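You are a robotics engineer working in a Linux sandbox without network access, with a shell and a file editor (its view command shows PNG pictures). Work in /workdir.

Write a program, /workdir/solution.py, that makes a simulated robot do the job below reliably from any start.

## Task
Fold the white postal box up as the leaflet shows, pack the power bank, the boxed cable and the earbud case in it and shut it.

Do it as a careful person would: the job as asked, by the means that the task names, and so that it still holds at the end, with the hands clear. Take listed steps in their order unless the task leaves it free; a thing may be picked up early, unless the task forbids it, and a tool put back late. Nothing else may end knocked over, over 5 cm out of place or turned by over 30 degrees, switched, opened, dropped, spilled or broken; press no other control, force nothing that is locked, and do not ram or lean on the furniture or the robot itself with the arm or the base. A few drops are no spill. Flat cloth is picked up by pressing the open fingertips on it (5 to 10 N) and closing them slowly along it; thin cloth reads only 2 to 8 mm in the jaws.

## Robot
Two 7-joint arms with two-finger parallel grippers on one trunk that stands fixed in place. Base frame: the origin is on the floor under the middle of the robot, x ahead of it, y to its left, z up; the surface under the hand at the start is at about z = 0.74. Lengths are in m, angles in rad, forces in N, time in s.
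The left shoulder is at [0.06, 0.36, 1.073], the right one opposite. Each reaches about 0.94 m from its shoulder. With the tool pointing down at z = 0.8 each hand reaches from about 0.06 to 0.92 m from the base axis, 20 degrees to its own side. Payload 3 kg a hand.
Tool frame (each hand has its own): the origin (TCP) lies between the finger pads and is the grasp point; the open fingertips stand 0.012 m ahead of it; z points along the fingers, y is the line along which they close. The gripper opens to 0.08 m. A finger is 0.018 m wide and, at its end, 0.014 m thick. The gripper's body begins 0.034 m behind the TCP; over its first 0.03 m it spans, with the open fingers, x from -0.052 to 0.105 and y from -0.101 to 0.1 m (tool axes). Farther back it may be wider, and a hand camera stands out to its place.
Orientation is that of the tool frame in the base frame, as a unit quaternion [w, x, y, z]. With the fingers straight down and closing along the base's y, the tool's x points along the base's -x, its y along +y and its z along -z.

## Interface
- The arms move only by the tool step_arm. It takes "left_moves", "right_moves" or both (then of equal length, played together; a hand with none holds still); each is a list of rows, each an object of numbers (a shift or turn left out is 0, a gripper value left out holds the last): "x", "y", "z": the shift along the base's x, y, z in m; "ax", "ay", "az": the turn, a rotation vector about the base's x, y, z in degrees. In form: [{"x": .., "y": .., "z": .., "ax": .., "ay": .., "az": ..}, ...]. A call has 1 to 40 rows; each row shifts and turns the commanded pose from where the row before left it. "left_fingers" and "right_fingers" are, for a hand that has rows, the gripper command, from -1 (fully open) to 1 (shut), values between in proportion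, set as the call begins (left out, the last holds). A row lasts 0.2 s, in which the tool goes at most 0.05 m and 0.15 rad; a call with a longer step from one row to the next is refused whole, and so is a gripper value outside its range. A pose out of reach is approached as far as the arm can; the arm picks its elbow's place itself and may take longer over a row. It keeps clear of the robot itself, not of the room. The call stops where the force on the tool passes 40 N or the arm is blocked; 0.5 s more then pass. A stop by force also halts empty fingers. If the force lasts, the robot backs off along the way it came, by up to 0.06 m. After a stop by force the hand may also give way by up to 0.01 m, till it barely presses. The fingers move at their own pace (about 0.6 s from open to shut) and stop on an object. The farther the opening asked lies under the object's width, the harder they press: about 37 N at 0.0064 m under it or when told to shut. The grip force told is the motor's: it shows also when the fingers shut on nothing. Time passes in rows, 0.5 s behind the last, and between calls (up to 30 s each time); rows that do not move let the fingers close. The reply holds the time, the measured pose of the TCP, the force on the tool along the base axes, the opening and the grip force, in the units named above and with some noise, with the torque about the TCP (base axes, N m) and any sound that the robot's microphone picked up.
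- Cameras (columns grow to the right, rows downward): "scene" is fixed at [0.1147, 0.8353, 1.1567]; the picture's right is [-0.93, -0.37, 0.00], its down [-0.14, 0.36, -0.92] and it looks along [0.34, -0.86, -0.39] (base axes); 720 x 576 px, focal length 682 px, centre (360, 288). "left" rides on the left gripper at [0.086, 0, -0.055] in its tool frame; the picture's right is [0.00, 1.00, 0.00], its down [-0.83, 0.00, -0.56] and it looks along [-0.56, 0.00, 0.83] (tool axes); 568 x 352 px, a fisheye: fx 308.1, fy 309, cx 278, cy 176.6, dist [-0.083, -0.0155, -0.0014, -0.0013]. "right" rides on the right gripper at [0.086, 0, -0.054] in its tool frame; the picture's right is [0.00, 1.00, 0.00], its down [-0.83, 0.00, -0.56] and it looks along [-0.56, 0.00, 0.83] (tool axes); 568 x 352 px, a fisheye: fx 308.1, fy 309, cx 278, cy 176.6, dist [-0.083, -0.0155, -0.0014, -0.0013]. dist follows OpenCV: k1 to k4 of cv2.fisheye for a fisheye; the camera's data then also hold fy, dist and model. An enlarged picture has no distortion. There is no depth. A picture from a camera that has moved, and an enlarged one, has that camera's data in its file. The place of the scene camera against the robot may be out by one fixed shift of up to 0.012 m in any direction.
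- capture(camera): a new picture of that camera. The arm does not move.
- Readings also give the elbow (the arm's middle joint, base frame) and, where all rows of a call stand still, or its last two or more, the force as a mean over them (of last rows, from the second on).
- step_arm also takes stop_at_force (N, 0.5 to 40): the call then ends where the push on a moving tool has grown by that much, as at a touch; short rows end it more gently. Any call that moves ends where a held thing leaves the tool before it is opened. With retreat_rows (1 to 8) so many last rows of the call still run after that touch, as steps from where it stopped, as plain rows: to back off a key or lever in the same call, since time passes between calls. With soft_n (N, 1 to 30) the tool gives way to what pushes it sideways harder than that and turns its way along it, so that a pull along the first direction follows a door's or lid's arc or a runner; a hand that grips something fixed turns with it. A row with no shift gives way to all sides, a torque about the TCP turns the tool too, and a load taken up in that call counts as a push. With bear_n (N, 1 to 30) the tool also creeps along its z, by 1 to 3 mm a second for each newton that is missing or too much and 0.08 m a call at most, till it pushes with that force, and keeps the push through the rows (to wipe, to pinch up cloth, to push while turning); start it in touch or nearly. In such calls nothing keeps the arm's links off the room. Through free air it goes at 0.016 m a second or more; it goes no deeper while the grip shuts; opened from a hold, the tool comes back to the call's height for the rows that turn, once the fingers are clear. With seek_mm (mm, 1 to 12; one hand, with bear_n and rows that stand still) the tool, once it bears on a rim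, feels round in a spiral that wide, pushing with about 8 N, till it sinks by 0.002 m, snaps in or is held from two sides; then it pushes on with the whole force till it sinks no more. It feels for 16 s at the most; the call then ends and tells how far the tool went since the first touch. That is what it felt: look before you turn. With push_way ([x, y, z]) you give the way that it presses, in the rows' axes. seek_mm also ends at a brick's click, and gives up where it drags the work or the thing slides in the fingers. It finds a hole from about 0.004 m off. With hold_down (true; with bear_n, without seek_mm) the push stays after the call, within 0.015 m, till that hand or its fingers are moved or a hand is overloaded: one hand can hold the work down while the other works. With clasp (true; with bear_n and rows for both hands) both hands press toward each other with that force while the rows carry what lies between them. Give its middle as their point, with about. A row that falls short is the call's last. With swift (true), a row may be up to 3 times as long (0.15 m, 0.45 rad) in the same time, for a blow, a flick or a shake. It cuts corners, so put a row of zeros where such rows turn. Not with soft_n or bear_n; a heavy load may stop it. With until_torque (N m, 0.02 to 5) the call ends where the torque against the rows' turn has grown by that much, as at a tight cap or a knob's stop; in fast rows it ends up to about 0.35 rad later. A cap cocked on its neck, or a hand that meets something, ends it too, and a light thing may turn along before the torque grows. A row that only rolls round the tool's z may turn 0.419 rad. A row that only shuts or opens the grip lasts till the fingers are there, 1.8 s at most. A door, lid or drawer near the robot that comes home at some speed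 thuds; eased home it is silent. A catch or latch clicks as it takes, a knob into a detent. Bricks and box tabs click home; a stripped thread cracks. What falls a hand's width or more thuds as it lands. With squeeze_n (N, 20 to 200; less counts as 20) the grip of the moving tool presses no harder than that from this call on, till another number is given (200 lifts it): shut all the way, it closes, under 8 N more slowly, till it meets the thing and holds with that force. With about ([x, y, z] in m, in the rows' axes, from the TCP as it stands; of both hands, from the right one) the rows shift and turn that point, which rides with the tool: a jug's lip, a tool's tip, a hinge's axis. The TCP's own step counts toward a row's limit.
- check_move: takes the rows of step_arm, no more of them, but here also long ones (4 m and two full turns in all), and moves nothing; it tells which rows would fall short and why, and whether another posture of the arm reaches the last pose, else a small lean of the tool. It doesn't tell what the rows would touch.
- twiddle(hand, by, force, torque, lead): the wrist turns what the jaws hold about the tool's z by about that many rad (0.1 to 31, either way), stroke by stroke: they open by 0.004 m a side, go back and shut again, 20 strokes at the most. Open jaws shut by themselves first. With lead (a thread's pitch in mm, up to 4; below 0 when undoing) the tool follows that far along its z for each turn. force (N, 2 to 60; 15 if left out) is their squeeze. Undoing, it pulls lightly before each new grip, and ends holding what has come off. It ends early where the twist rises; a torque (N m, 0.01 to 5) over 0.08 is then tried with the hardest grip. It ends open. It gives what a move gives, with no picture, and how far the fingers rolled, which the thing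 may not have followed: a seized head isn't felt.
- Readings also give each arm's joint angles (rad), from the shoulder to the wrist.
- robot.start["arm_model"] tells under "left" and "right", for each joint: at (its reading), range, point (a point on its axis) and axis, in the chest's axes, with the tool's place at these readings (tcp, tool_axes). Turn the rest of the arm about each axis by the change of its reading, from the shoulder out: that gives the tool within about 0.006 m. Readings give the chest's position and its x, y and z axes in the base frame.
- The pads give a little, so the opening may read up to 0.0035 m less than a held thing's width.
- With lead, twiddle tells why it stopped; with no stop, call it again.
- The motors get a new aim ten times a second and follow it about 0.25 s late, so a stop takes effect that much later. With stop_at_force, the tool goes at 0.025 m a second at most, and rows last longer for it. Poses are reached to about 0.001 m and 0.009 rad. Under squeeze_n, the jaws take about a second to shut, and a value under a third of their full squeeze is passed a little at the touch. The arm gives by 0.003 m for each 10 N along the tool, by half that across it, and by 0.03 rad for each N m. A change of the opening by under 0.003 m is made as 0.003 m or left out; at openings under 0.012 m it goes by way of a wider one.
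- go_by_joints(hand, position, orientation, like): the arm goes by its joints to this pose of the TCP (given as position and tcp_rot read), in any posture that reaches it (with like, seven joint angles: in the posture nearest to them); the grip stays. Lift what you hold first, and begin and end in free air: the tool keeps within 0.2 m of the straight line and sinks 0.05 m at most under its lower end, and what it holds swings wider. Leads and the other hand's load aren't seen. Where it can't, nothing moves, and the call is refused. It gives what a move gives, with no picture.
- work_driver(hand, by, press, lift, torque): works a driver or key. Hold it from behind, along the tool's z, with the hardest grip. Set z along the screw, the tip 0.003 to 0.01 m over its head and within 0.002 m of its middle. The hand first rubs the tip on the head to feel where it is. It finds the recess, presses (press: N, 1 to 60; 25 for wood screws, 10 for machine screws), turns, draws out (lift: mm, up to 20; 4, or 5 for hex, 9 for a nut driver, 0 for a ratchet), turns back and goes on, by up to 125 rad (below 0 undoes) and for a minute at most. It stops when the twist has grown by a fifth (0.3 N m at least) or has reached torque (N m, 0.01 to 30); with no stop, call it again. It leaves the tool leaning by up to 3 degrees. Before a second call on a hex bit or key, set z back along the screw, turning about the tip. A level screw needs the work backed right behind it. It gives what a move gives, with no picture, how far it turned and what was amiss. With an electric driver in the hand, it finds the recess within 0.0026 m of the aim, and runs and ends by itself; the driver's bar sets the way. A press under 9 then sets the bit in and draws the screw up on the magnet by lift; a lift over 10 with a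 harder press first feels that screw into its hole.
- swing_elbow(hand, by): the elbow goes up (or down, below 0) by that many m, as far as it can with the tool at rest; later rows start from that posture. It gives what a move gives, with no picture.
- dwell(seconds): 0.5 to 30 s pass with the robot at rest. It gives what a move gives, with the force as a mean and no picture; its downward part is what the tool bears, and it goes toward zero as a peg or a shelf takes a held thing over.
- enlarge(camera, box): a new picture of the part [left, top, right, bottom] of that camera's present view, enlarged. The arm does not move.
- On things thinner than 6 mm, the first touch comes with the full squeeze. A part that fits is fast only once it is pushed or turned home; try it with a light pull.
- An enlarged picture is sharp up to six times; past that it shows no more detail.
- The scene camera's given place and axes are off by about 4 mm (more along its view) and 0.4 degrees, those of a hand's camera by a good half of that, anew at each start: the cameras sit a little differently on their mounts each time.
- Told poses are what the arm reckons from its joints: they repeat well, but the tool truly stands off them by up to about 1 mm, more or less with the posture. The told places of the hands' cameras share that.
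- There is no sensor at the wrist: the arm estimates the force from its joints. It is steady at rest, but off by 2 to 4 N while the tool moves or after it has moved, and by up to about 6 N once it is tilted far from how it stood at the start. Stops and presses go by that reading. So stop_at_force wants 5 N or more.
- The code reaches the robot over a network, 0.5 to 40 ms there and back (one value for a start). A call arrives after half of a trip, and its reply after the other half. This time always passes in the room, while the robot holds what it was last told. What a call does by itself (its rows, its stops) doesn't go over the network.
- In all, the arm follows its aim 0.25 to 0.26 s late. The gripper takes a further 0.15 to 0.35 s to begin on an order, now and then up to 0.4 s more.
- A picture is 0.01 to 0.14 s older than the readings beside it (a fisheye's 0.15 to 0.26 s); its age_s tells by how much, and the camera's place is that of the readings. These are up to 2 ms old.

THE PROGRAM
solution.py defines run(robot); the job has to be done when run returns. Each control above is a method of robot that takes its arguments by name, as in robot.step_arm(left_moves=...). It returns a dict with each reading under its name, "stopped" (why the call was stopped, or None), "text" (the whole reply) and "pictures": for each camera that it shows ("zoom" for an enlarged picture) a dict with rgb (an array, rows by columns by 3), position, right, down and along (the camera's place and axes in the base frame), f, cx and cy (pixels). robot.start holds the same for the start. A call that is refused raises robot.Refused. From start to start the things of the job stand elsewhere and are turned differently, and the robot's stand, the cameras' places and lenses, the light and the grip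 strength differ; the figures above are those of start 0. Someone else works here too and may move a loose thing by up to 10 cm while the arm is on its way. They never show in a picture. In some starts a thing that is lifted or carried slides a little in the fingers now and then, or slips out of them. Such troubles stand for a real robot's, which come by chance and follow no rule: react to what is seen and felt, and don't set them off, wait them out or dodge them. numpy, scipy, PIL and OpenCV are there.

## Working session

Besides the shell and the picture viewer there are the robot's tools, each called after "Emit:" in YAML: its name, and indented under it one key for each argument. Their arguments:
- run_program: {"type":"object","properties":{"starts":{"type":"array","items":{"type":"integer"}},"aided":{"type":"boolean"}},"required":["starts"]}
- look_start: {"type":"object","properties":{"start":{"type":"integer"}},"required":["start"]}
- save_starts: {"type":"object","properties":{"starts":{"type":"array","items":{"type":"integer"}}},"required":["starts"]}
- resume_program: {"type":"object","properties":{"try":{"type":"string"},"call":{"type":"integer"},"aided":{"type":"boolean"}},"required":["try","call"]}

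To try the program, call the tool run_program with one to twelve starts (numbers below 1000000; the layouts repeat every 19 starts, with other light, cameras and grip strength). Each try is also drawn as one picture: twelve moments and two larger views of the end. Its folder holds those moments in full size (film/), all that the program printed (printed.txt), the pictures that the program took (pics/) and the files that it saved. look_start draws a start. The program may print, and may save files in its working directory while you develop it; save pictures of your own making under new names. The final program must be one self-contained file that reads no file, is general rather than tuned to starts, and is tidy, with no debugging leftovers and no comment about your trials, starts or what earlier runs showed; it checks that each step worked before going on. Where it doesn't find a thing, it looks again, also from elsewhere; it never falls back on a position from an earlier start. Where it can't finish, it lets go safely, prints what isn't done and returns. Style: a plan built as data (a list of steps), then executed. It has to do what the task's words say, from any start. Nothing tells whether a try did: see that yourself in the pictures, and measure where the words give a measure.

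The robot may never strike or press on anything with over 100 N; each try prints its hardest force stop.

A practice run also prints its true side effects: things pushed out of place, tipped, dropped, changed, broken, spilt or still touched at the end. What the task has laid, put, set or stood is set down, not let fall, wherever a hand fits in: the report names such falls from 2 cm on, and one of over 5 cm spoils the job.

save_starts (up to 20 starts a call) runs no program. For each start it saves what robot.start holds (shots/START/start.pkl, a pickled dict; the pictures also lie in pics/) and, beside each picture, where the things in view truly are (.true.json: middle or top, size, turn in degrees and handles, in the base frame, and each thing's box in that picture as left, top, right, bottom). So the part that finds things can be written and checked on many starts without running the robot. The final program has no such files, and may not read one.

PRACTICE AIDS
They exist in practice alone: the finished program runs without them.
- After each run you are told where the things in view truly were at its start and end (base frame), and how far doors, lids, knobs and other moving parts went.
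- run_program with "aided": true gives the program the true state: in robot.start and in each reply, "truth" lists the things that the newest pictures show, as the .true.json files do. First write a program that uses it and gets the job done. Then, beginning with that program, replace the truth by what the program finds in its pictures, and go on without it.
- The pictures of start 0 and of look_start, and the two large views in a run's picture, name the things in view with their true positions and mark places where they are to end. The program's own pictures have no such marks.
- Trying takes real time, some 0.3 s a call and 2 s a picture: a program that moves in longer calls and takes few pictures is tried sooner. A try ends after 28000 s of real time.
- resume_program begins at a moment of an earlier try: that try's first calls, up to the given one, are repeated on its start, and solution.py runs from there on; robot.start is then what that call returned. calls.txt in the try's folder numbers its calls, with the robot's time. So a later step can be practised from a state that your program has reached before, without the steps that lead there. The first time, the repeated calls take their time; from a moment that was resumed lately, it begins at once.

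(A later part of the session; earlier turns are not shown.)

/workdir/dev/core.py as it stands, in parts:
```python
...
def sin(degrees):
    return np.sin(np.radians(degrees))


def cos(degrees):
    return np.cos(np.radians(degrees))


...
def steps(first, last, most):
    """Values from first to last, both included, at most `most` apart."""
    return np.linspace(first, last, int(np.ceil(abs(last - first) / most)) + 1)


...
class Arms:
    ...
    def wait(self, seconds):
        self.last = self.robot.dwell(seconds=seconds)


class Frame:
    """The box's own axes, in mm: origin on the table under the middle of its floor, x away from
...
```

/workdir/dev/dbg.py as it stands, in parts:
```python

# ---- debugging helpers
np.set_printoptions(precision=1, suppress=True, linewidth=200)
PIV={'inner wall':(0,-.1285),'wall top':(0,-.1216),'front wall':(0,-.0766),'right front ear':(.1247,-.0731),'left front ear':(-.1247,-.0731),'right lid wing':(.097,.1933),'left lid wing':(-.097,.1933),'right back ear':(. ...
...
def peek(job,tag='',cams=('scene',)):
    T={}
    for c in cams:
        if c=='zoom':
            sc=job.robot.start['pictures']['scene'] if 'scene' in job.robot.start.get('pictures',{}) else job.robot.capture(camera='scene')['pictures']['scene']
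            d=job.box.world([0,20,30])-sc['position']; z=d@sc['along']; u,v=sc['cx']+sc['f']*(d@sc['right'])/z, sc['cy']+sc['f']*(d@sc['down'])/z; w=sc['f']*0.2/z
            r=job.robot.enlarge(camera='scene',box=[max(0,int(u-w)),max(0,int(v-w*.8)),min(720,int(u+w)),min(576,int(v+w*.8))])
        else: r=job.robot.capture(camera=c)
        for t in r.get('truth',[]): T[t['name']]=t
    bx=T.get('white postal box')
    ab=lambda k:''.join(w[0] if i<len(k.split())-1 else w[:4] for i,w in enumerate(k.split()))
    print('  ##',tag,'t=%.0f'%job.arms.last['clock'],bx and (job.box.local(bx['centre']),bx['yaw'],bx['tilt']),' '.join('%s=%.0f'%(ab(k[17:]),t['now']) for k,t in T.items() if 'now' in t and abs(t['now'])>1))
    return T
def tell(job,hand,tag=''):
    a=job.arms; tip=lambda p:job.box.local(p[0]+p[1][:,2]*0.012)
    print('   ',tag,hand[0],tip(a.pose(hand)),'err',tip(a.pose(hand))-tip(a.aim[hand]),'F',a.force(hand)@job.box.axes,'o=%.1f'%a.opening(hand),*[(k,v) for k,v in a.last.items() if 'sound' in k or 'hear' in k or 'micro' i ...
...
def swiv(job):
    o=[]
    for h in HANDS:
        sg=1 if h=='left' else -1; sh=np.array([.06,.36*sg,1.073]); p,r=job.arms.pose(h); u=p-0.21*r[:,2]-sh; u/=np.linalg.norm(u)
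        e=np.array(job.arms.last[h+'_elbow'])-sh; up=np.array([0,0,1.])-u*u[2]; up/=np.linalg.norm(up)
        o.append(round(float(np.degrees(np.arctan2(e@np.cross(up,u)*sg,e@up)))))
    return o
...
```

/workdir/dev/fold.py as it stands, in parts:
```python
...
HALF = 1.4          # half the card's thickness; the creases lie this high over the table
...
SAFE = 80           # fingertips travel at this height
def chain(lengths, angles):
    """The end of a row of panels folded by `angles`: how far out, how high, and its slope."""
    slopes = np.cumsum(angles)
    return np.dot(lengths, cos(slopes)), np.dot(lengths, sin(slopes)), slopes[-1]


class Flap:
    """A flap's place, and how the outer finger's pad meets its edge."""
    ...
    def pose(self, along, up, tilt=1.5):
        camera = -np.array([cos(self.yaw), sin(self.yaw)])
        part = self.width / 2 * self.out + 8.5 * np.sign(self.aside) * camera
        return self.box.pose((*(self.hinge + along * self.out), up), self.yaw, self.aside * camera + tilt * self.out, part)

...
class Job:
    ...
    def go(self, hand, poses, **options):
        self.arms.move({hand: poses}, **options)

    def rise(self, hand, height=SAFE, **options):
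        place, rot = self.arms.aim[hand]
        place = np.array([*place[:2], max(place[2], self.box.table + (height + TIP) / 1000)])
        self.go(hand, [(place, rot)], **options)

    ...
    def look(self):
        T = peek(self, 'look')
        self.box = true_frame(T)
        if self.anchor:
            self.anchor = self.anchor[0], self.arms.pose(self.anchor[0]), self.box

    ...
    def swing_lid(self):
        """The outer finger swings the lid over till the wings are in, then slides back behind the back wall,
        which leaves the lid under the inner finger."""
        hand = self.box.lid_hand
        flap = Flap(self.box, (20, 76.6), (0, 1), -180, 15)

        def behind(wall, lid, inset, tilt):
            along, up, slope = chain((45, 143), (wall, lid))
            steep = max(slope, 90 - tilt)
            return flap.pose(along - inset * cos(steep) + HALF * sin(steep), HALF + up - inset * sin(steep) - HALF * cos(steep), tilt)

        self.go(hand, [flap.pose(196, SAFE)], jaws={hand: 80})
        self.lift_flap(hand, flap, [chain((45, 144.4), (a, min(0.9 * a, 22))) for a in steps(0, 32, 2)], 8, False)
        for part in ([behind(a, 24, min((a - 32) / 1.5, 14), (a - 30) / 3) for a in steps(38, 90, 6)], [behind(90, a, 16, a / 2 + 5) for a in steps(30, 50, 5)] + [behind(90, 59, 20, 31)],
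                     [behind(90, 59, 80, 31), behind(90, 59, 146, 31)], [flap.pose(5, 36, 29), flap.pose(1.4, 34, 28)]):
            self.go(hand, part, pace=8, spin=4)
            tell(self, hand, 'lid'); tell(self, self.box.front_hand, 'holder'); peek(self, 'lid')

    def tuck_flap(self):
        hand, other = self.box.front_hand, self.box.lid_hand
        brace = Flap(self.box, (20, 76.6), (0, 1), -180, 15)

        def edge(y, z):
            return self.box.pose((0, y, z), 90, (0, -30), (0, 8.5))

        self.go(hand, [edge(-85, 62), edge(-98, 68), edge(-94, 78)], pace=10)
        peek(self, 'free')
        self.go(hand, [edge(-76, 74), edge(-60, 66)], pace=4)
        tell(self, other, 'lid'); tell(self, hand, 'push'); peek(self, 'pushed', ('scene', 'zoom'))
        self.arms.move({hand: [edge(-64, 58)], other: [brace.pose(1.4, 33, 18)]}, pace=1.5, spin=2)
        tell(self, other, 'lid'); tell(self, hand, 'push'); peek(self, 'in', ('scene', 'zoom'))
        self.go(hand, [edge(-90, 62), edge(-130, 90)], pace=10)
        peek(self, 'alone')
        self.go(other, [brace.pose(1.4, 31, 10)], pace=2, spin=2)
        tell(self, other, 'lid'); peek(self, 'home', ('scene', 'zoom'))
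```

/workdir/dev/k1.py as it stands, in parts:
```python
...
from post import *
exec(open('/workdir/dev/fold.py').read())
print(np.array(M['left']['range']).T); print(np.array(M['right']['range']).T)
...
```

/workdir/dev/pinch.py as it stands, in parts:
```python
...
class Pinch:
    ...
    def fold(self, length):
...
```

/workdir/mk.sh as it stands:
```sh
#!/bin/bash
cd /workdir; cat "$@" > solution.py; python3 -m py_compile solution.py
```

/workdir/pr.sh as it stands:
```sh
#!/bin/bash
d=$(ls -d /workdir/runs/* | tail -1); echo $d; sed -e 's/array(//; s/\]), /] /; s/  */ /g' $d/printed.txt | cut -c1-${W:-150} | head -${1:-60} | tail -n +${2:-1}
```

```bash
cd /workdir && grep -n " 45[0-2]\." runs/067_start5/calls.txt; python3 - <<'E'
s=open('dev/fold.py').read()
a=s.index("        flap = Flap(self.box, (20, 76.6), (0, 1), -180, 15)"); b=s.index("            self.go(hand, part, pace=8, spin=4)")
s=s[:a]+'''        flap = Flap(self.box, (0, 76.6), (0, 1), -180, 0)

        def behind(wall, lid, inset, tilt, bite=0):
            along, up, slope = chain((45, 143), (wall, lid))
            steep = max(slope, 90 - tilt)
            return flap.pose(along - inset * cos(steep) + (HALF - bite) * sin(steep), HALF + up - inset * sin(steep) - HALF * cos(steep), tilt)

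        self.go(hand, [flap.pose(218, SAFE), flap.pose(218, 12)], jaws={hand: 80})
        self.go(hand, [flap.pose(212, 2.5), flap.pose(186, 2.5)], pace=4)
        tell(self, hand, 'lid'); tell(self, self.box.front_hand, 'holder'); peek(self, 'lid')
        for part in ([behind(a, 0.9 * a, min(a / 2, 4), 2, 3) for a in steps(2, 8, 2)], [behind(a, min(0.9 * a, 22), 4, 2, 3) for a in steps(10, 32, 2)],
                     [behind(a, 24, min((a - 24) / 3, 14), (a - 30) / 3) for a in steps(38, 90, 6)], [behind(90, a, 16, a / 2 + 5) for a in steps(30, 50, 5)] + [behind(90, 59, 20, 31)],
                     [behind(90, 59, 80, 31), behind(90, 59, 146, 31)], [flap.pose(5, 36, 29), flap.pose(1.4, 34, 28)]):
'''+s[b:]
s=s.replace("brace = Flap(self.box, (20, 76.6), (0, 1), -180, 15)","brace = Flap(self.box, (0, 76.6), (0, 1), -180, 0)")
open('dev/fold.py','w').write(s)
s=open('dev/dbg.py').read()
s=s.replace("abs(t['now'])>1)","abs(t['now'])>1 and not any(w in k for w in HIDE))").replace("# ---- debugging helpers","# ---- debugging helpers\nHIDE=[]")
open('dev/dbg.py','w').write(s)
E
cat > dev/e25.py <<'E'

def run(robot):
    HIDE.extend(['side','inner','top','wing'])
    j=Job(robot); b=j.box=Frame(0.4676,-0.0643,0.81); W,L=b.front_hand,b.lid_hand
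    j.look()
    j.swing_lid()
    print('CALL',j.arms.last['clock'],j.box.x,j.box.y,j.box.yaw,swiv(j))
    j.tuck_flap()
    print('CALL',j.arms.last['clock'])
    j.rise(L,150,pace=8); peek(j,'free',('scene','zoom')); j.arms.wait(20); peek(j,'later')
E
./mk.sh dev/core.py dev/dbg.py dev/fold.py dev/e25.py
```

```text
293:293 451.4 s step_arm
294:294 451.4 s capture
295:295 452.6 s step_arm
```

```bash
cd /workdir && sed -i 's/^    j.look()$/    j.arms.aim[W]=b.pose((0,-76.5,40),90,(0,-35)); j.look()/' dev/e25.py && ./mk.sh dev/core.py dev/dbg.py dev/fold.py dev/e25.py
```

```text
(no output)
```

Emit:
resume_program:
  try: "067_start5"
  call: 294
  aided: true

```text
start 5: the program crashed; ended at 474 s after 13 calls; force stops 1, the hardest at 51 N; side effects: post box roll is still touched; picture: runs/068_start5/film.png
truly, at the start (base frame, m): white postal box middle [0.451, 0.046, 0.741], turned 2.0 degrees; power bank middle [0.5, 0.49, 0.75], turned 94.0 degrees; white postal box inside top [0.451, 0.047, 0.743], turned 2.0 degrees; boxed cable middle [0.575, -0.237, 0.75], turned 54.0 degrees; earbud case middle [0.457, -0.36, 0.75], turned -166.0 degrees; white postal box right lid wing middle [0.558, 0.246, 0.741], turned to 0.0 degrees (shut 90.0, open 0.0); box leaflet middle [0.844, 0.251, 0.873], turned -95.0 degrees; white postal box inner wall middle [0.457, -0.105, 0.741], turned to 0.0 degrees (shut 90.0, open 0.0); white postal box right back ear middle [0.572, 0.149, 0.741], turned to 0.0 degrees (shut 90.0, open 0.0); white postal box wall top middle [0.456, -0.079, 0.741], turned to -0.0 degrees (shut 90.0, open 0.0); white postal box right front ear middle [0.579, -0.052, 0.741], turned to -0.0 degrees (shut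 90.0, open 0.0); white postal box front wall middle [0.455, -0.054, 0.741], turned to -0.0 degrees (shut 90.0, open 0.0); white postal box lid middle [0.444, 0.239, 0.741], turned to 0.0 degrees (shut 90.0, open 0.0); white postal box lid flap middle [0.441, 0.328, 0.741], turned to 0.0 degrees (shut 90.0, open 0.0); white postal box back wall middle [0.448, 0.145, 0.741], turned to -0.0 degrees (shut 90.0, open 0.0); white postal box right side middle [0.575, 0.05, 0.741], turned to 0.0 degrees (shut 90.0, open 0.0)
truly, at the end (base frame, m): white postal box middle [0.466, -0.058, 0.742], turned 1.0 degrees; power bank middle [0.5, 0.49, 0.75], turned 94.0 degrees; white postal box inside top [0.466, -0.057, 0.743], turned 1.0 degrees; boxed cable middle [0.575, -0.237, 0.75], turned 54.0 degrees; white postal box wall top middle [0.467, -0.132, 0.787], turned to 81.8 degrees (shut 90.0, open 0.0); white postal box front wall middle [0.467, -0.135, 0.764], turned to 89.4 degrees (shut 90.0, open 0.0); white postal box inner wall middle [0.467, -0.128, 0.765], turned to 97.2 degrees (shut 90.0, open 0.0); white postal box left side middle [0.365, -0.06, 0.764], turned to 91.6 degrees (shut 90.0, open 0.0); white postal box right side middle [0.568, -0.056, 0.764], turned to 88.9 degrees (shut 90.0, open 0.0); white postal box left back ear middle [0.389, 0.013, 0.764], turned to 90.6 degrees (shut 90.0, open 0.0); white postal box right back ear middle [0.541, 0.016, 0.765], turned to 90.9 degrees (shut 90.0, open 0.0); white postal box back wall middle [0.464, 0.041, 0.742], turned to -0.7 degrees (shut 90.0, open 0.0); white postal box lid middle [0.462, 0.132, 0.762], turned to 16.7 degrees (shut 90.0, open 0.0); white postal box left lid wing middle [0.367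, 0.128, 0.779], turned to 95.3 degrees (shut 90.0, open 0.0); white postal box right lid wing middle [0.558, 0.132, 0.779], turned to 94.7 degrees (shut 90.0, open 0.0); white postal box lid flap middle [0.461, 0.203, 0.8], turned to 66.5 degrees (shut 90.0, open 0.0)
truly, parts that move: white postal box right lid wing turns from 90 (shut) to 0 (open) degrees: 0 at the start, 0 to 94.7 on the way, 94.7 at the end; white postal box inner wall turns from 90 (shut) to 0 (open) degrees: 0 at the start, 0 to 97.3 on the way, 97.2 at the end; white postal box right back ear turns from 90 (shut) to 0 (open) degrees: 0 at the start, 0 to 90.9 on the way, 90.9 at the end; white postal box wall top turns from 90 (shut) to 0 (open) degrees: -0 at the start, -0 to 81.8 on the way, 81.8 at the end; white postal box right front ear turns from 90 (shut) to 0 (open) degrees: -0 at the start, -0 to -0 on the way, -0 at the end; white postal box front wall turns from 90 (shut) to 0 (open) degrees: -0 at the start, -0 to 90.5 on the way, 89.4 at the end; white postal box lid turns from 90 (shut) to 0 (open) degrees: 0 at the start, 0 to 42.2 on the way, 16.7 at the end; white postal box lid flap turns from 90 (shut) to 0 (open) degrees: 0 at the start, 0 to 132 on the way, 66.5 at the end
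  ## look t=452 (array([0.4, 0.3, 2. ]), 1.0, 0) fwall=90 lflap=66 lbear=91 rbear=91
    lid l [  0.4 226.    3.6] err [0.4 3.3 0.1] F [-2.3 11.7  2.6] o=79.9
    holder r [ -0.1 -77.   47. ] err [ 0.  -0.5  7. ] F [-1.4 -0.7 19.1] o=79.9
  ## lid t=456 (array([0.3, 0.3, 2. ]), 1.0, 0) fwall=90 lflap=90 lbear=91 rbear=91
    lid l [  0.8 221.2  41.8] err [ 0.8  3.8 -0.7] F [-0.8 12.7  0.9] o=79.9
    holder r [ -0.1 -77.1  47. ] err [ 0.  -0.6  7. ] F [-1.3 -1.1 19.4] o=79.9
  ## lid t=458 (array([0.3, 0.3, 1. ]), 1.0, 0) fwall=90 lflap=80 lid=9 bwall=5 rbear=91 lbear=91
    lid l [ -0.6 157.  137.6] err [-0.6 -0.1 -0.7] F [ 0.1  3.  -0.9] o=79.9
    holder r [ -0.  -77.5  47. ] err [ 0.1 -1.   7. ] F [-1.7 -1.7 18.9] o=79.9
  ## lid t=463 (array([ 0.3, -0.7,  2. ]), 1.0, 0) lflap=68 fwall=90 lid=42 bwall=15 rbear=91 lbear=91
    lid l [  0.7 -12.1 177.7] err [ 0.7  0.1 -0.8] F [-1.   1.3  0.4] o=79.9
    holder r [  0.1 -77.2  47. ] err [ 0.2 -0.7  7. ] F [-0.3 -0.8 19.1] o=79.9
  ## lid t=469 (array([0.3, 0.3, 2. ]), 1.0, 0) fwall=90 lbear=91 rbear=91 lid=16 lflap=66
    lid l [  0.8 -61.9 131.4] err [ 0.8  0.5 -0.2] F [-1.8  1.6 -0.7] o=79.9
    holder r [  0.1 -77.2  47. ] err [ 0.2 -0.7  7. ] F [-0.  -0.4 19.3] o=79.9
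  ## lid t=473 (array([0.3, 0.3, 2. ]), 1.0, 0) fwall=90 lbear=91 rbear=91 lid=16 lflap=66
Traceback (most recent call last):
  File "solution.py", line 496, in run
    j.swing_lid()
    ~~~~~~~~~~~^^
  File "solution.py", line 471, in swing_lid
    self.go(hand, part, pace=8, spin=4)
    ~~~~~~~^^^^^^^^^^^^^^^^^^^^^^^^^^^^
  File "solution.py", line 219, in go
    self.arms.move({hand: poses}, **options)
    ~~~~~~~~~~~~~~^^^^^^^^^^^^^^^^^^^^^^^^^^
  File "solution.py", line 85, in move
    raise Failed("the arm stopped: %s" % trouble)
<run_path>.Failed: the arm stopped: stopped in row 6 (left hand): the force on the tool passed its limit at 51 N (the readings are from after the stop) (hand on the other arm); the commanded pose is now the measured one
```

```bash
cd /workdir && ./pr.sh 20
```

```text
/workdir/runs/068_start5
 ## look t=452 ([0.4, 0.3, 2. ] 1.0, 0) fwall=90 lflap=66 lbear=91 rbear=91
 lid l [ 0.4 226. 3.6] err [0.4 3.3 0.1] F [-2.3 11.7 2.6] o=79.9
 holder r [ -0.1 -77. 47. ] err [ 0. -0.5 7. ] F [-1.4 -0.7 19.1] o=79.9
 ## lid t=456 ([0.3, 0.3, 2. ] 1.0, 0) fwall=90 lflap=90 lbear=91 rbear=91
 lid l [ 0.8 221.2 41.8] err [ 0.8 3.8 -0.7] F [-0.8 12.7 0.9] o=79.9
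 holder r [ -0.1 -77.1 47. ] err [ 0. -0.6 7. ] F [-1.3 -1.1 19.4] o=79.9
 ## lid t=458 ([0.3, 0.3, 1. ] 1.0, 0) fwall=90 lflap=80 lid=9 bwall=5 rbear=91 lbear=91
 lid l [ -0.6 157. 137.6] err [-0.6 -0.1 -0.7] F [ 0.1 3. -0.9] o=79.9
 holder r [ -0. -77.5 47. ] err [ 0.1 -1. 7. ] F [-1.7 -1.7 18.9] o=79.9
 ## lid t=463 ([ 0.3, -0.7, 2. ] 1.0, 0) lflap=68 fwall=90 lid=42 bwall=15 rbear=91 lbear=91
 lid l [ 0.7 -12.1 177.7] err [ 0.7 0.1 -0.8] F [-1. 1.3 0.4] o=79.9
 holder r [ 0.1 -77.2 47. ] err [ 0.2 -0.7 7. ] F [-0.3 -0.8 19.1] o=79.9
 ## lid t=469 ([0.3, 0.3, 2. ] 1.0, 0) fwall=90 lbear=91 rbear=91 lid=16 lflap=66
 lid l [ 0.8 -61.9 131.4] err [ 0.8 0.5 -0.2] F [-1.8 1.6 -0.7] o=79.9
 holder r [ 0.1 -77.2 47. ] err [ 0.2 -0.7 7. ] F [-0. -0.4 19.3] o=79.9
 ## lid t=473 ([0.3, 0.3, 2. ] 1.0, 0) fwall=90 lbear=91 rbear=91 lid=16 lflap=66
Traceback (most recent call last):
```

```bash
cd /workdir && python3 - <<'E'
s=open('dev/fold.py').read()
a=s.index("        for part in ([behind(a, 0.9 * a, min(a / 2, 4)"); b=s.index("            self.go(hand, part, pace=8, spin=4)")
s=s[:a]+'''        for part in ([behind(a, a, a / 2, 2 + a, 3) for a in steps(2, 8, 2)], [behind(a, a, a - 3, 1.5 * a, 3) for a in steps(10, 22, 2)],
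                     [behind(a, 26, 26, 33) for a in steps(30, 54, 6)], [behind(a, 26, 28, 33) for a in steps(60, 90, 6)], [behind(90, a, 32, a) for a in steps(35, 45, 5)],
                     [behind(90, 45, 80, 45), behind(90, 45, 146, 45)], [flap.pose(4, 38, 36), flap.pose(1.4, 34, 28)]):
'''+s[b:]
open('dev/fold.py','w').write(s)
E
./mk.sh dev/core.py dev/dbg.py dev/fold.py dev/e25.py
```

```text
(no output)
```

Emit:
resume_program:
  try: "067_start5"
  call: 294
  aided: true

```text
start 5: the program crashed; ended at 471 s after 13 calls; force stops 1, the hardest at 48 N; side effects: post box front is still touched; post box roll is still touched; post box lid is still touched; picture: runs/069_start5/film.png
truly, at the start (base frame, m): white postal box middle [0.451, 0.046, 0.741], turned 2.0 degrees; power bank middle [0.5, 0.49, 0.75], turned 94.0 degrees; white postal box inside top [0.451, 0.047, 0.743], turned 2.0 degrees; boxed cable middle [0.575, -0.237, 0.75], turned 54.0 degrees; earbud case middle [0.457, -0.36, 0.75], turned -166.0 degrees; white postal box right lid wing middle [0.558, 0.246, 0.741], turned to 0.0 degrees (shut 90.0, open 0.0); box leaflet middle [0.844, 0.251, 0.873], turned -95.0 degrees; white postal box inner wall middle [0.457, -0.105, 0.741], turned to 0.0 degrees (shut 90.0, open 0.0); white postal box right back ear middle [0.572, 0.149, 0.741], turned to 0.0 degrees (shut 90.0, open 0.0); white postal box wall top middle [0.456, -0.079, 0.741], turned to -0.0 degrees (shut 90.0, open 0.0); white postal box right front ear middle [0.579, -0.052, 0.741], turned to -0.0 degrees (shut 90.0, open 0.0); white postal box front wall middle [0.455, -0.054, 0.741], turned to -0.0 degrees (shut 90.0, open 0.0);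 white postal box lid middle [0.444, 0.239, 0.741], turned to 0.0 degrees (shut 90.0, open 0.0); white postal box lid flap middle [0.441, 0.328, 0.741], turned to 0.0 degrees (shut 90.0, open 0.0); white postal box back wall middle [0.448, 0.145, 0.741], turned to -0.0 degrees (shut 90.0, open 0.0); white postal box right side middle [0.575, 0.05, 0.741], turned to 0.0 degrees (shut 90.0, open 0.0)
truly, at the end (base frame, m): white postal box middle [0.47, -0.067, 0.743], turned 1.0 degrees; power bank middle [0.5, 0.49, 0.75], turned 94.0 degrees; white postal box inside top [0.47, -0.066, 0.745], turned 1.0 degrees; boxed cable middle [0.575, -0.237, 0.75], turned 54.0 degrees; white postal box wall top middle [0.471, -0.141, 0.787], turned to 81.7 degrees (shut 90.0, open 0.0); white postal box lid flap middle [0.47, -0.063, 0.897], turned to 66.6 degrees (shut 90.0, open 0.0); white postal box front wall middle [0.471, -0.144, 0.764], turned to 90.1 degrees (shut 90.0, open 0.0); white postal box inner wall middle [0.471, -0.137, 0.765], turned to 97.3 degrees (shut 90.0, open 0.0); white postal box lid middle [0.469, -0.005, 0.841], turned to 69.1 degrees (shut 90.0, open 0.0); white postal box left side middle [0.369, -0.069, 0.766], turned to 91.7 degrees (shut 90.0, open 0.0); white postal box right lid wing middle [0.565, -0.02, 0.834], turned to 94.5 degrees (shut 90.0, open 0.0); white postal box left lid wing middle [0.374, -0.022, 0.834], turned to 95.6 degrees (shut 90.0, open 0.0); white postal box right back ear middle [0.546, 0.002, 0.767], turned to 99.5 degrees (shut 90.0, open 0.0); white postal box left back ear middle [0.393, 0.001, 0.766], turned to 96.9 degrees (shut 90.0, open 0.0); white postal box back wall middle [0.468, 0.022, 0.763],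 turned to 53.9 degrees (shut 90.0, open 0.0)
truly, parts that move: white postal box right lid wing turns from 90 (shut) to 0 (open) degrees: 0 at the start, 0 to 94.7 on the way, 94.5 at the end; white postal box inner wall turns from 90 (shut) to 0 (open) degrees: 0 at the start, 0 to 97.3 on the way, 97.3 at the end; white postal box right back ear turns from 90 (shut) to 0 (open) degrees: 0 at the start, 0 to 99.5 on the way, 99.5 at the end; white postal box wall top turns from 90 (shut) to 0 (open) degrees: -0 at the start, -0 to 81.7 on the way, 81.7 at the end; white postal box right front ear turns from 90 (shut) to 0 (open) degrees: -0 at the start, -0 to -0 on the way, -0 at the end; white postal box front wall turns from 90 (shut) to 0 (open) degrees: -0 at the start, -0 to 90.6 on the way, 90.1 at the end; white postal box lid turns from 90 (shut) to 0 (open) degrees: 0 at the start, 0 to 69.7 on the way, 69.1 at the end; white postal box lid flap turns from 90 (shut) to 0 (open) degrees: 0 at the start, 0 to 90 on the way, 66.6 at the end
  ## look t=452 (array([0.4, 0.3, 2. ]), 1.0, 0) fwall=90 lflap=66 lbear=91 rbear=91
    lid l [  0.6 226.    3.4] err [ 0.6  3.4 -0.1] F [-2.3 10.8  1.9] o=79.9
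    holder r [ -0.2 -77.2  47. ] err [ 0.  -0.6  7. ] F [-0.8 -0.8 20. ] o=79.9
  ## lid t=456 (array([0.3, 0.3, 2. ]), 1.0, 0) fwall=90 lflap=90 rbear=91 lbear=91
    lid l [  1.3 220.8  49.8] err [ 1.3  3.8 -0.1] F [-0.8 11.7  0.9] o=79.9
    holder r [ -0.1 -77.3  47. ] err [ 0.1 -0.7  7. ] F [-1.  -1.1 20. ] o=79.9
  ## lid t=458 (array([ 0.2, -0.7,  1. ]), 1.0, 0) fwall=90 lflap=75 lid=10 bwall=5 rbear=91 lbear=91
    lid l [  0.5 176.7 121.8] err [ 0.5  0.8 -0.9] F [-1.9  4.  -1. ] o=79.9
    holder r [ -0.2 -78.8  47.1] err [-0.  -2.3  7.1] F [-2.6 -5.  20.6] o=79.9
  ## lid t=461 (array([ 0.2, -1.7,  1. ]), 1.0, 0) lflap=67 fwall=91 lid=33 bwall=13 rbear=91 lbear=91
    lid l [  0.1  90.9 173.7] err [ 0.1 -0.3 -0.9] F [-0.7  4.2  0. ] o=79.9
    holder r [ -0.1 -78.6  47.1] err [ 0.1 -2.1  7.1] F [-2.3 -4.8 21.3] o=79.9
  ## lid t=465 (array([ 0.2, -1.7,  2. ]), 1.0, 0) lflap=67 fwall=91 lid=52 bwall=33 lbear=91 rbear=91
    lid l [  0.9  -4.8 173.6] err [0.9 1.3 1.4] F [-3.1  9.   6. ] o=79.9
    holder r [ -0.1 -79.2  47.2] err [ 0.1 -2.7  7.2] F [-2.1 -6.7 21.1] o=79.9
  ## lid t=469 (array([ 0.2, -1.7,  3. ]), 1.0, 1) lflap=67 fwall=91 lid=70 rbear=99 lbear=95 bwall=53
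Traceback (most recent call last):
  File "solution.py", line 496, in run
    j.swing_lid()
    ~~~~~~~~~~~^^
  File "solution.py", line 471, in swing_lid
    self.go(hand, part, pace=8, spin=4)
    ~~~~~~~^^^^^^^^^^^^^^^^^^^^^^^^^^^^
  File "solution.py", line 219, in go
    self.arms.move({hand: poses}, **options)
    ~~~~~~~~~~~~~~^^^^^^^^^^^^^^^^^^^^^^^^^^
  File "solution.py", line 85, in move
    raise Failed("the arm stopped: %s" % trouble)
<run_path>.Failed: the arm stopped: stopped in row 4 (left hand): the force on the tool passed its limit at 48 N (the readings are from after the stop); the commanded pose is now the measured one
```

```bash
cd /workdir && ./pr.sh 25 5 | grep -v holder
```

```text
/workdir/runs/069_start5
 lid l [ 1.3 220.8 49.8] err [ 1.3 3.8 -0.1] F [-0.8 11.7 0.9] o=79.9
 ## lid t=458 ([ 0.2, -0.7, 1. ] 1.0, 0) fwall=90 lflap=75 lid=10 bwall=5 rbear=91 lbear=91
 lid l [ 0.5 176.7 121.8] err [ 0.5 0.8 -0.9] F [-1.9 4. -1. ] o=79.9
 ## lid t=461 ([ 0.2, -1.7, 1. ] 1.0, 0) lflap=67 fwall=91 lid=33 bwall=13 rbear=91 lbear=91
 lid l [ 0.1 90.9 173.7] err [ 0.1 -0.3 -0.9] F [-0.7 4.2 0. ] o=79.9
 ## lid t=465 ([ 0.2, -1.7, 2. ] 1.0, 0) lflap=67 fwall=91 lid=52 bwall=33 lbear=91 rbear=91
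 lid l [ 0.9 -4.8 173.6] err [0.9 1.3 1.4] F [-3.1 9. 6. ] o=79.9
 ## lid t=469 ([ 0.2, -1.7, 3. ] 1.0, 1) lflap=67 fwall=91 lid=70 rbear=99 lbear=95 bwall=53
Traceback (most recent call last):
 File "solution.py", line 496, in run
 j.swing_lid()
 ~~~~~~~~~~~^^
 File "solution.py", line 471, in swing_lid
```

```bash
cd /workdir && python3 - <<'E'
s=open('dev/fold.py').read()
a=s.index("        for part in ([behind(a, a, a / 2, 2 + a, 3)"); b=s.index("            self.go(hand, part, pace=8, spin=4)")
s=s[:a]+'''        for part in ([behind(a, a, a / 2, 2 + a, 3) for a in steps(2, 8, 2)], [behind(a, a, 0.8 * a - 1, 1.5 * a, 3) for a in steps(10, 20, 2)],
                     [behind(a, 24, 17, 33) for a in steps(24, 54, 6)], [behind(a, 22, 16, 33) for a in steps(60, 90, 6)], [behind(90, a, 17, a - 4) for a in steps(32, 50, 6)],
                     [behind(90, 50, 80, 46, -2), behind(90, 50, 143, 46, -2)], [flap.pose(11, 48, 46), flap.pose(10, 38, 46), flap.pose(1.4, 36, 42), flap.pose(1.4, 34, 28)]):
'''+s[b:]
open('dev/fold.py','w').write(s)
E
./mk.sh dev/core.py dev/dbg.py dev/fold.py dev/e25.py
```

```text
(no output)
```

Emit:
resume_program:
  try: "067_start5"
  call: 294
  aided: true

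```text
start 5: the program ran to its end; ended at 513 s after 36 calls; force stops 0; side effects: none; picture: runs/070_start5/film.png
truly, at the start (base frame, m): white postal box middle [0.451, 0.046, 0.741], turned 2.0 degrees; power bank middle [0.5, 0.49, 0.75], turned 94.0 degrees; white postal box inside top [0.451, 0.047, 0.743], turned 2.0 degrees; boxed cable middle [0.575, -0.237, 0.75], turned 54.0 degrees; earbud case middle [0.457, -0.36, 0.75], turned -166.0 degrees; white postal box right lid wing middle [0.558, 0.246, 0.741], turned to 0.0 degrees (shut 90.0, open 0.0); box leaflet middle [0.844, 0.251, 0.873], turned -95.0 degrees; white postal box inner wall middle [0.457, -0.105, 0.741], turned to 0.0 degrees (shut 90.0, open 0.0); white postal box right back ear middle [0.572, 0.149, 0.741], turned to 0.0 degrees (shut 90.0, open 0.0); white postal box wall top middle [0.456, -0.079, 0.741], turned to -0.0 degrees (shut 90.0, open 0.0); white postal box right front ear middle [0.579, -0.052, 0.741], turned to -0.0 degrees (shut 90.0, open 0.0); white postal box front wall middle [0.455, -0.054, 0.741], turned to -0.0 degrees (shut 90.0, open 0.0); white postal box lid middle [0.444, 0.239, 0.741], turned to 0.0 degrees (shut 90.0, open 0.0); white postal box lid flap middle [0.441, 0.328, 0.741], turned to 0.0 degrees (shut 90.0, open 0.0); white postal box back wall middle [0.448, 0.145, 0.741], turned to -0.0 degrees (shut 90.0, open 0.0); white postal box right side middle [0.575, 0.05, 0.741], turned to 0.0 degrees (shut 90.0, open 0.0)
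truly, at the end (base frame, m): white postal box middle [0.468, -0.067, 0.741], turned 1.0 degrees; power bank middle [0.5, 0.49, 0.75], turned 94.0 degrees; white postal box inside top [0.468, -0.066, 0.743], turned 1.0 degrees; boxed cable middle [0.575, -0.237, 0.75], turned 54.0 degrees; earbud case middle [0.457, -0.36, 0.75], turned -166.0 degrees; white postal box wall top middle [0.469, -0.141, 0.787], turned to 81.7 degrees (shut 90.0, open 0.0); white postal box front wall middle [0.469, -0.144, 0.764], turned to 89.4 degrees (shut 90.0, open 0.0); white postal box inner wall middle [0.469, -0.137, 0.765], turned to 97.3 degrees (shut 90.0, open 0.0); white postal box lid flap middle [0.469, -0.133, 0.764], turned to 85.3 degrees (shut 90.0, open 0.0); white postal box lid middle [0.468, -0.06, 0.784], turned to 94.4 degrees (shut 90.0, open 0.0); white postal box back wall middle [0.467, 0.01, 0.764], turned to 87.4 degrees (shut 90.0, open 0.0); white postal box right back ear middle [0.543, 0.007, 0.764], turned to 90.0 degrees (shut 90.0, open 0.0); white postal box left back ear middle [0.391, 0.005, 0.763], turned to 90.4 degrees (shut 90.0, open 0.0); white postal box right lid wing middle [0.563, -0.061, 0.767], turned to 94.6 degrees (shut 90.0, open 0.0); white postal box left lid wing middle [0.372, -0.064, 0.767], turned to 95.2 degrees (shut 90.0, open 0.0); white postal box left side middle [0.367, -0.069, 0.764], turned to 91.6 degrees (shut 90.0, open 0.0)
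truly, parts that move: white postal box right lid wing turns from 90 (shut) to 0 (open) degrees: 0 at the start, 0 to 94.7 on the way, 94.6 at the end; white postal box inner wall turns from 90 (shut) to 0 (open) degrees: 0 at the start, 0 to 97.3 on the way, 97.3 at the end; white postal box right back ear turns from 90 (shut) to 0 (open) degrees: 0 at the start, 0 to 91.8 on the way, 90 at the end; white postal box wall top turns from 90 (shut) to 0 (open) degrees: -0 at the start, -0 to 81.7 on the way, 81.7 at the end; white postal box right front ear turns from 90 (shut) to 0 (open) degrees: -0 at the start, -0 to -0 on the way, -0 at the end; white postal box front wall turns from 90 (shut) to 0 (open) degrees: -0 at the start, -0 to 90.6 on the way, 89.4 at the end; white postal box lid turns from 90 (shut) to 0 (open) degrees: 0 at the start, 0 to 94.4 on the way, 94.4 at the end; white postal box lid flap turns from 90 (shut) to 0 (open) degrees: 0 at the start, 0 to 107.3 on the way, 85.3 at the end
ar=91 rbear=91
    lid l [  0.2  97.1 181.6] err [ 0.2  0.  -0.9] F [-2.1  3.9 -0.3] o=79.9
    holder r [ -0.1 -77.8  47.3] err [ 0.1 -1.2  7.3] F [-0.5 -2.6 19.7] o=79.9
  ## lid t=465 (array([ 0.2, -0.7,  2. ]), 1.0, 0) lflap=67 fwall=91 lid=30 bwall=49 lbear=91 rbear=91
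    lid l [  0.2  -3.1 185.8] err [ 0.2  0.1 -0.6] F [-0.9  3.6 -0.7] o=79.9
    holder r [  0.  -77.7  47.3] err [ 0.2 -1.1  7.3] F [-0.1 -1.7 19.3] o=79.9
  ## lid t=469 (array([ 0.2, -0.7,  2. ]), 1.0, 0) lflap=67 fwall=91 lid=28 bwall=85 lbear=91 rbear=91
    lid l [  0.2 -46.8 156.7] err [ 0.2 -0.  -0.5] F [-1.6  4.1  2.4] o=79.9
    holder r [  0.  -77.7  47.3] err [ 0.2 -1.1  7.3] F [-0.3 -2.6 19.9] o=79.9
  ## lid t=472 (array([ 0.2, -0.7,  1. ]), 1.0, 0) fwall=91 lflap=67 lid=50 bwall=91 lbear=91 rbear=91
    lid l [ 0.2 51.1 74.7] err [ 0.2  0.1 -1.5] F [-1.3  2.9  0.2] o=79.9
    holder r [  0.  -77.7  47.3] err [ 0.2 -1.1  7.3] F [-0.2 -2.6 19.4] o=79.9
  ## lid t=476 (array([ 0.2, -0.7,  1. ]), 1.0, 0) fwall=91 lid=43 bwall=91 lbear=91 lflap=66 rbear=91
    lid l [ 0.3 44.1 54.6] err [0.3 1.4 1.8] F [-1.1  9.3  7.1] o=79.6
    holder r [  0.  -78.3  47.2] err [ 0.2 -1.8  7.2] F [ 0.4 -5.1 19.4] o=79.9
  ## lid t=478 (array([ 0.2, -0.7,  1. ]), 1.0, 0) lflap=65 fwall=90 lid=68 bwall=91 lbear=91 rbear=91
CALL 478.1 0.46775286424124063 -0.06427652204182813 0.8477560314944695 [73, 56]
  ## free t=480 (array([ 0.2, -2.7,  1. ]), 1.0, 0) lflap=52 lid=71 bwall=91 fwall=89 lbear=91 rbear=91
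    lid l [ 0.6 43.3 51. ] err [ 0.6  0.7 -1.8] F [-2.3  5.3  0.3] o=79.9
    push r [  0.5 -68.7  62.1] err [ 0.5 -1.4  0.4] F [ 2.  -3.4 -0.8] o=79.9
  ## pushed t=483 (array([0.3, 0.3, 1. ]), 1.0, 0) lflap=107 lid=73 bwall=89 fwall=89 lbear=91 rbear=91
    lid l [ 0.8 40.7 45.1] err [ 0.8  0.7 -0.3] F [-1.4  8.8  3.6] o=79.9
    push r [  0.4 -73.6  54.3] err [ 0.4 -2.2  0.5] F [ 0.4 -5.4 -0.6] o=79.9
  ## in t=484 (array([1.3, 0.3, 1. ]), 1.0, 0) lflap=93 lid=85 fwall=89 bwall=88 lbear=91 rbear=91
  ## alone t=487 (array([ 0.2, -1.7,  1. ]), 1.0, 0) lid=86 bwall=87 lbear=91 rbear=91 lflap=91 fwall=89
    lid l [-0.1 38.3 37.4] err [-0.1 -0.4 -0.6] F [-2.7  2.2  2.9] o=79.9
  ## home t=488 (array([ 0.2, -2.7,  1. ]), 1.0, 0) lid=94 bwall=88 lbear=91 rbear=92 fwall=89 lflap=86
CALL 488.2
  ## free t=492 (array([ 0.2, -2.7,  1. ]), 1.0, 0) fwall=89 lflap=85 lid=94 bwall=87 rbear=90 lbear=90
  ## later t=512 (array([ 0.2, -2.7,  1. ]), 1.0, 0) fwall=89 lflap=85 lid=94 bwall=87 rbear=90 lbear=90
```

```bash
cd /workdir && ./pr.sh 24 8 | grep -v holder
```

```text
/workdir/runs/070_start5
 lid l [ -0.3 185.4 114.3] err [-0.3 0.5 -0.7] F [-0.7 4.9 0. ] o=79.9
 ## lid t=461 ([ 0.2, -1.7, 2. ] 1.0, 0) lflap=67 fwall=91 lid=27 bwall=14 lbear=91 rbear=91
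 lid l [ 0.2 97.1 181.6] err [ 0.2 0. -0.9] F [-2.1 3.9 -0.3] o=79.9
 ## lid t=465 ([ 0.2, -0.7, 2. ] 1.0, 0) lflap=67 fwall=91 lid=30 bwall=49 lbear=91 rbear=91
 lid l [ 0.2 -3.1 185.8] err [ 0.2 0.1 -0.6] F [-0.9 3.6 -0.7] o=79.9
 ## lid t=469 ([ 0.2, -0.7, 2. ] 1.0, 0) lflap=67 fwall=91 lid=28 bwall=85 lbear=91 rbear=91
 lid l [ 0.2 -46.8 156.7] err [ 0.2 -0. -0.5] F [-1.6 4.1 2.4] o=79.9
 ## lid t=472 ([ 0.2, -0.7, 1. ] 1.0, 0) fwall=91 lflap=67 lid=50 bwall=91 lbear=91 rbear=91
 lid l [ 0.2 51.1 74.7] err [ 0.2 0.1 -1.5] F [-1.3 2.9 0.2] o=79.9
 ## lid t=476 ([ 0.2, -0.7, 1. ] 1.0, 0) fwall=91 lid=43 bwall=91 lbear=91 lflap=66 rbear=91
 lid l [ 0.3 44.1 54.6] err [0.3 1.4 1.8] F [-1.1 9.3 7.1] o=79.6
```

```bash
cd /workdir && ls && ls dev runs | head -150 && cat mk.sh pr.sh
```

```text
__pycache__
dev
mk.sh
pics
pr.sh
runs
shots
solution.py
start0
summ.py
dev:
core.py
core_old.py
dbg.py
e1.py
e10.py
e11.py
e12.py
e13.py
e14.py
e15.py
e16.py
e17.py
e18.py
e19.py
e2.py
e20.py
e21.py
e22.py
e23.py
e24.py
e25.py
e3.py
e4.py
e5.py
e6.py
e7.py
e8.py
e9.py
fold.py
fold_old.py
fold_onehand.py
g1.py
g2.py
k1.py
kin.py
kin2.py
lay.py
lib0.py
o1.py
o2.py
pinch.py
piv.py
post.py
vis0.py

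runs:
002_start2
003_start15
004_start1
005_start1
006_start1
007_start1
008_start1
009_start1
010_start1
011_start12
012_start12
013_start18
014_start5
015_start5
016_start5
017_start5
018_start5
019_start5
020_start5
021_start5
022_start5
023_start5
024_start5
025_start5
026_start5
027_start5
028_start5
029_start5
030_start5
031_start5
032_start5
033_start5
034_start5
035_start5
036_start5
037_start5
038_start5
039_start5
040_start5
041_start5
042_start5
043_start5
044_start5
045_start5
046_start5
047_start5
048_start5
049_start5
050_start5
051_start5
052_start5
053_start5
054_start5
055_start5
056_start5
057_start5
058_start5
059_start5
060_start5
061_start5
062_start5
063_start5
064_start5
065_start5
066_start5
067_start5
068_start5
069_start5
070_start5
#!/bin/bash
cd /workdir; cat "$@" > solution.py; python3 -m py_compile solution.py
#!/bin/bash
d=$(ls -d /workdir/runs/* | tail -1); echo $d; sed -e 's/array(//; s/\]), /] /; s/  */ /g' $d/printed.txt | cut -c1-${W:-150} | head -${1:-60} | tail -n +${2:-1}
```

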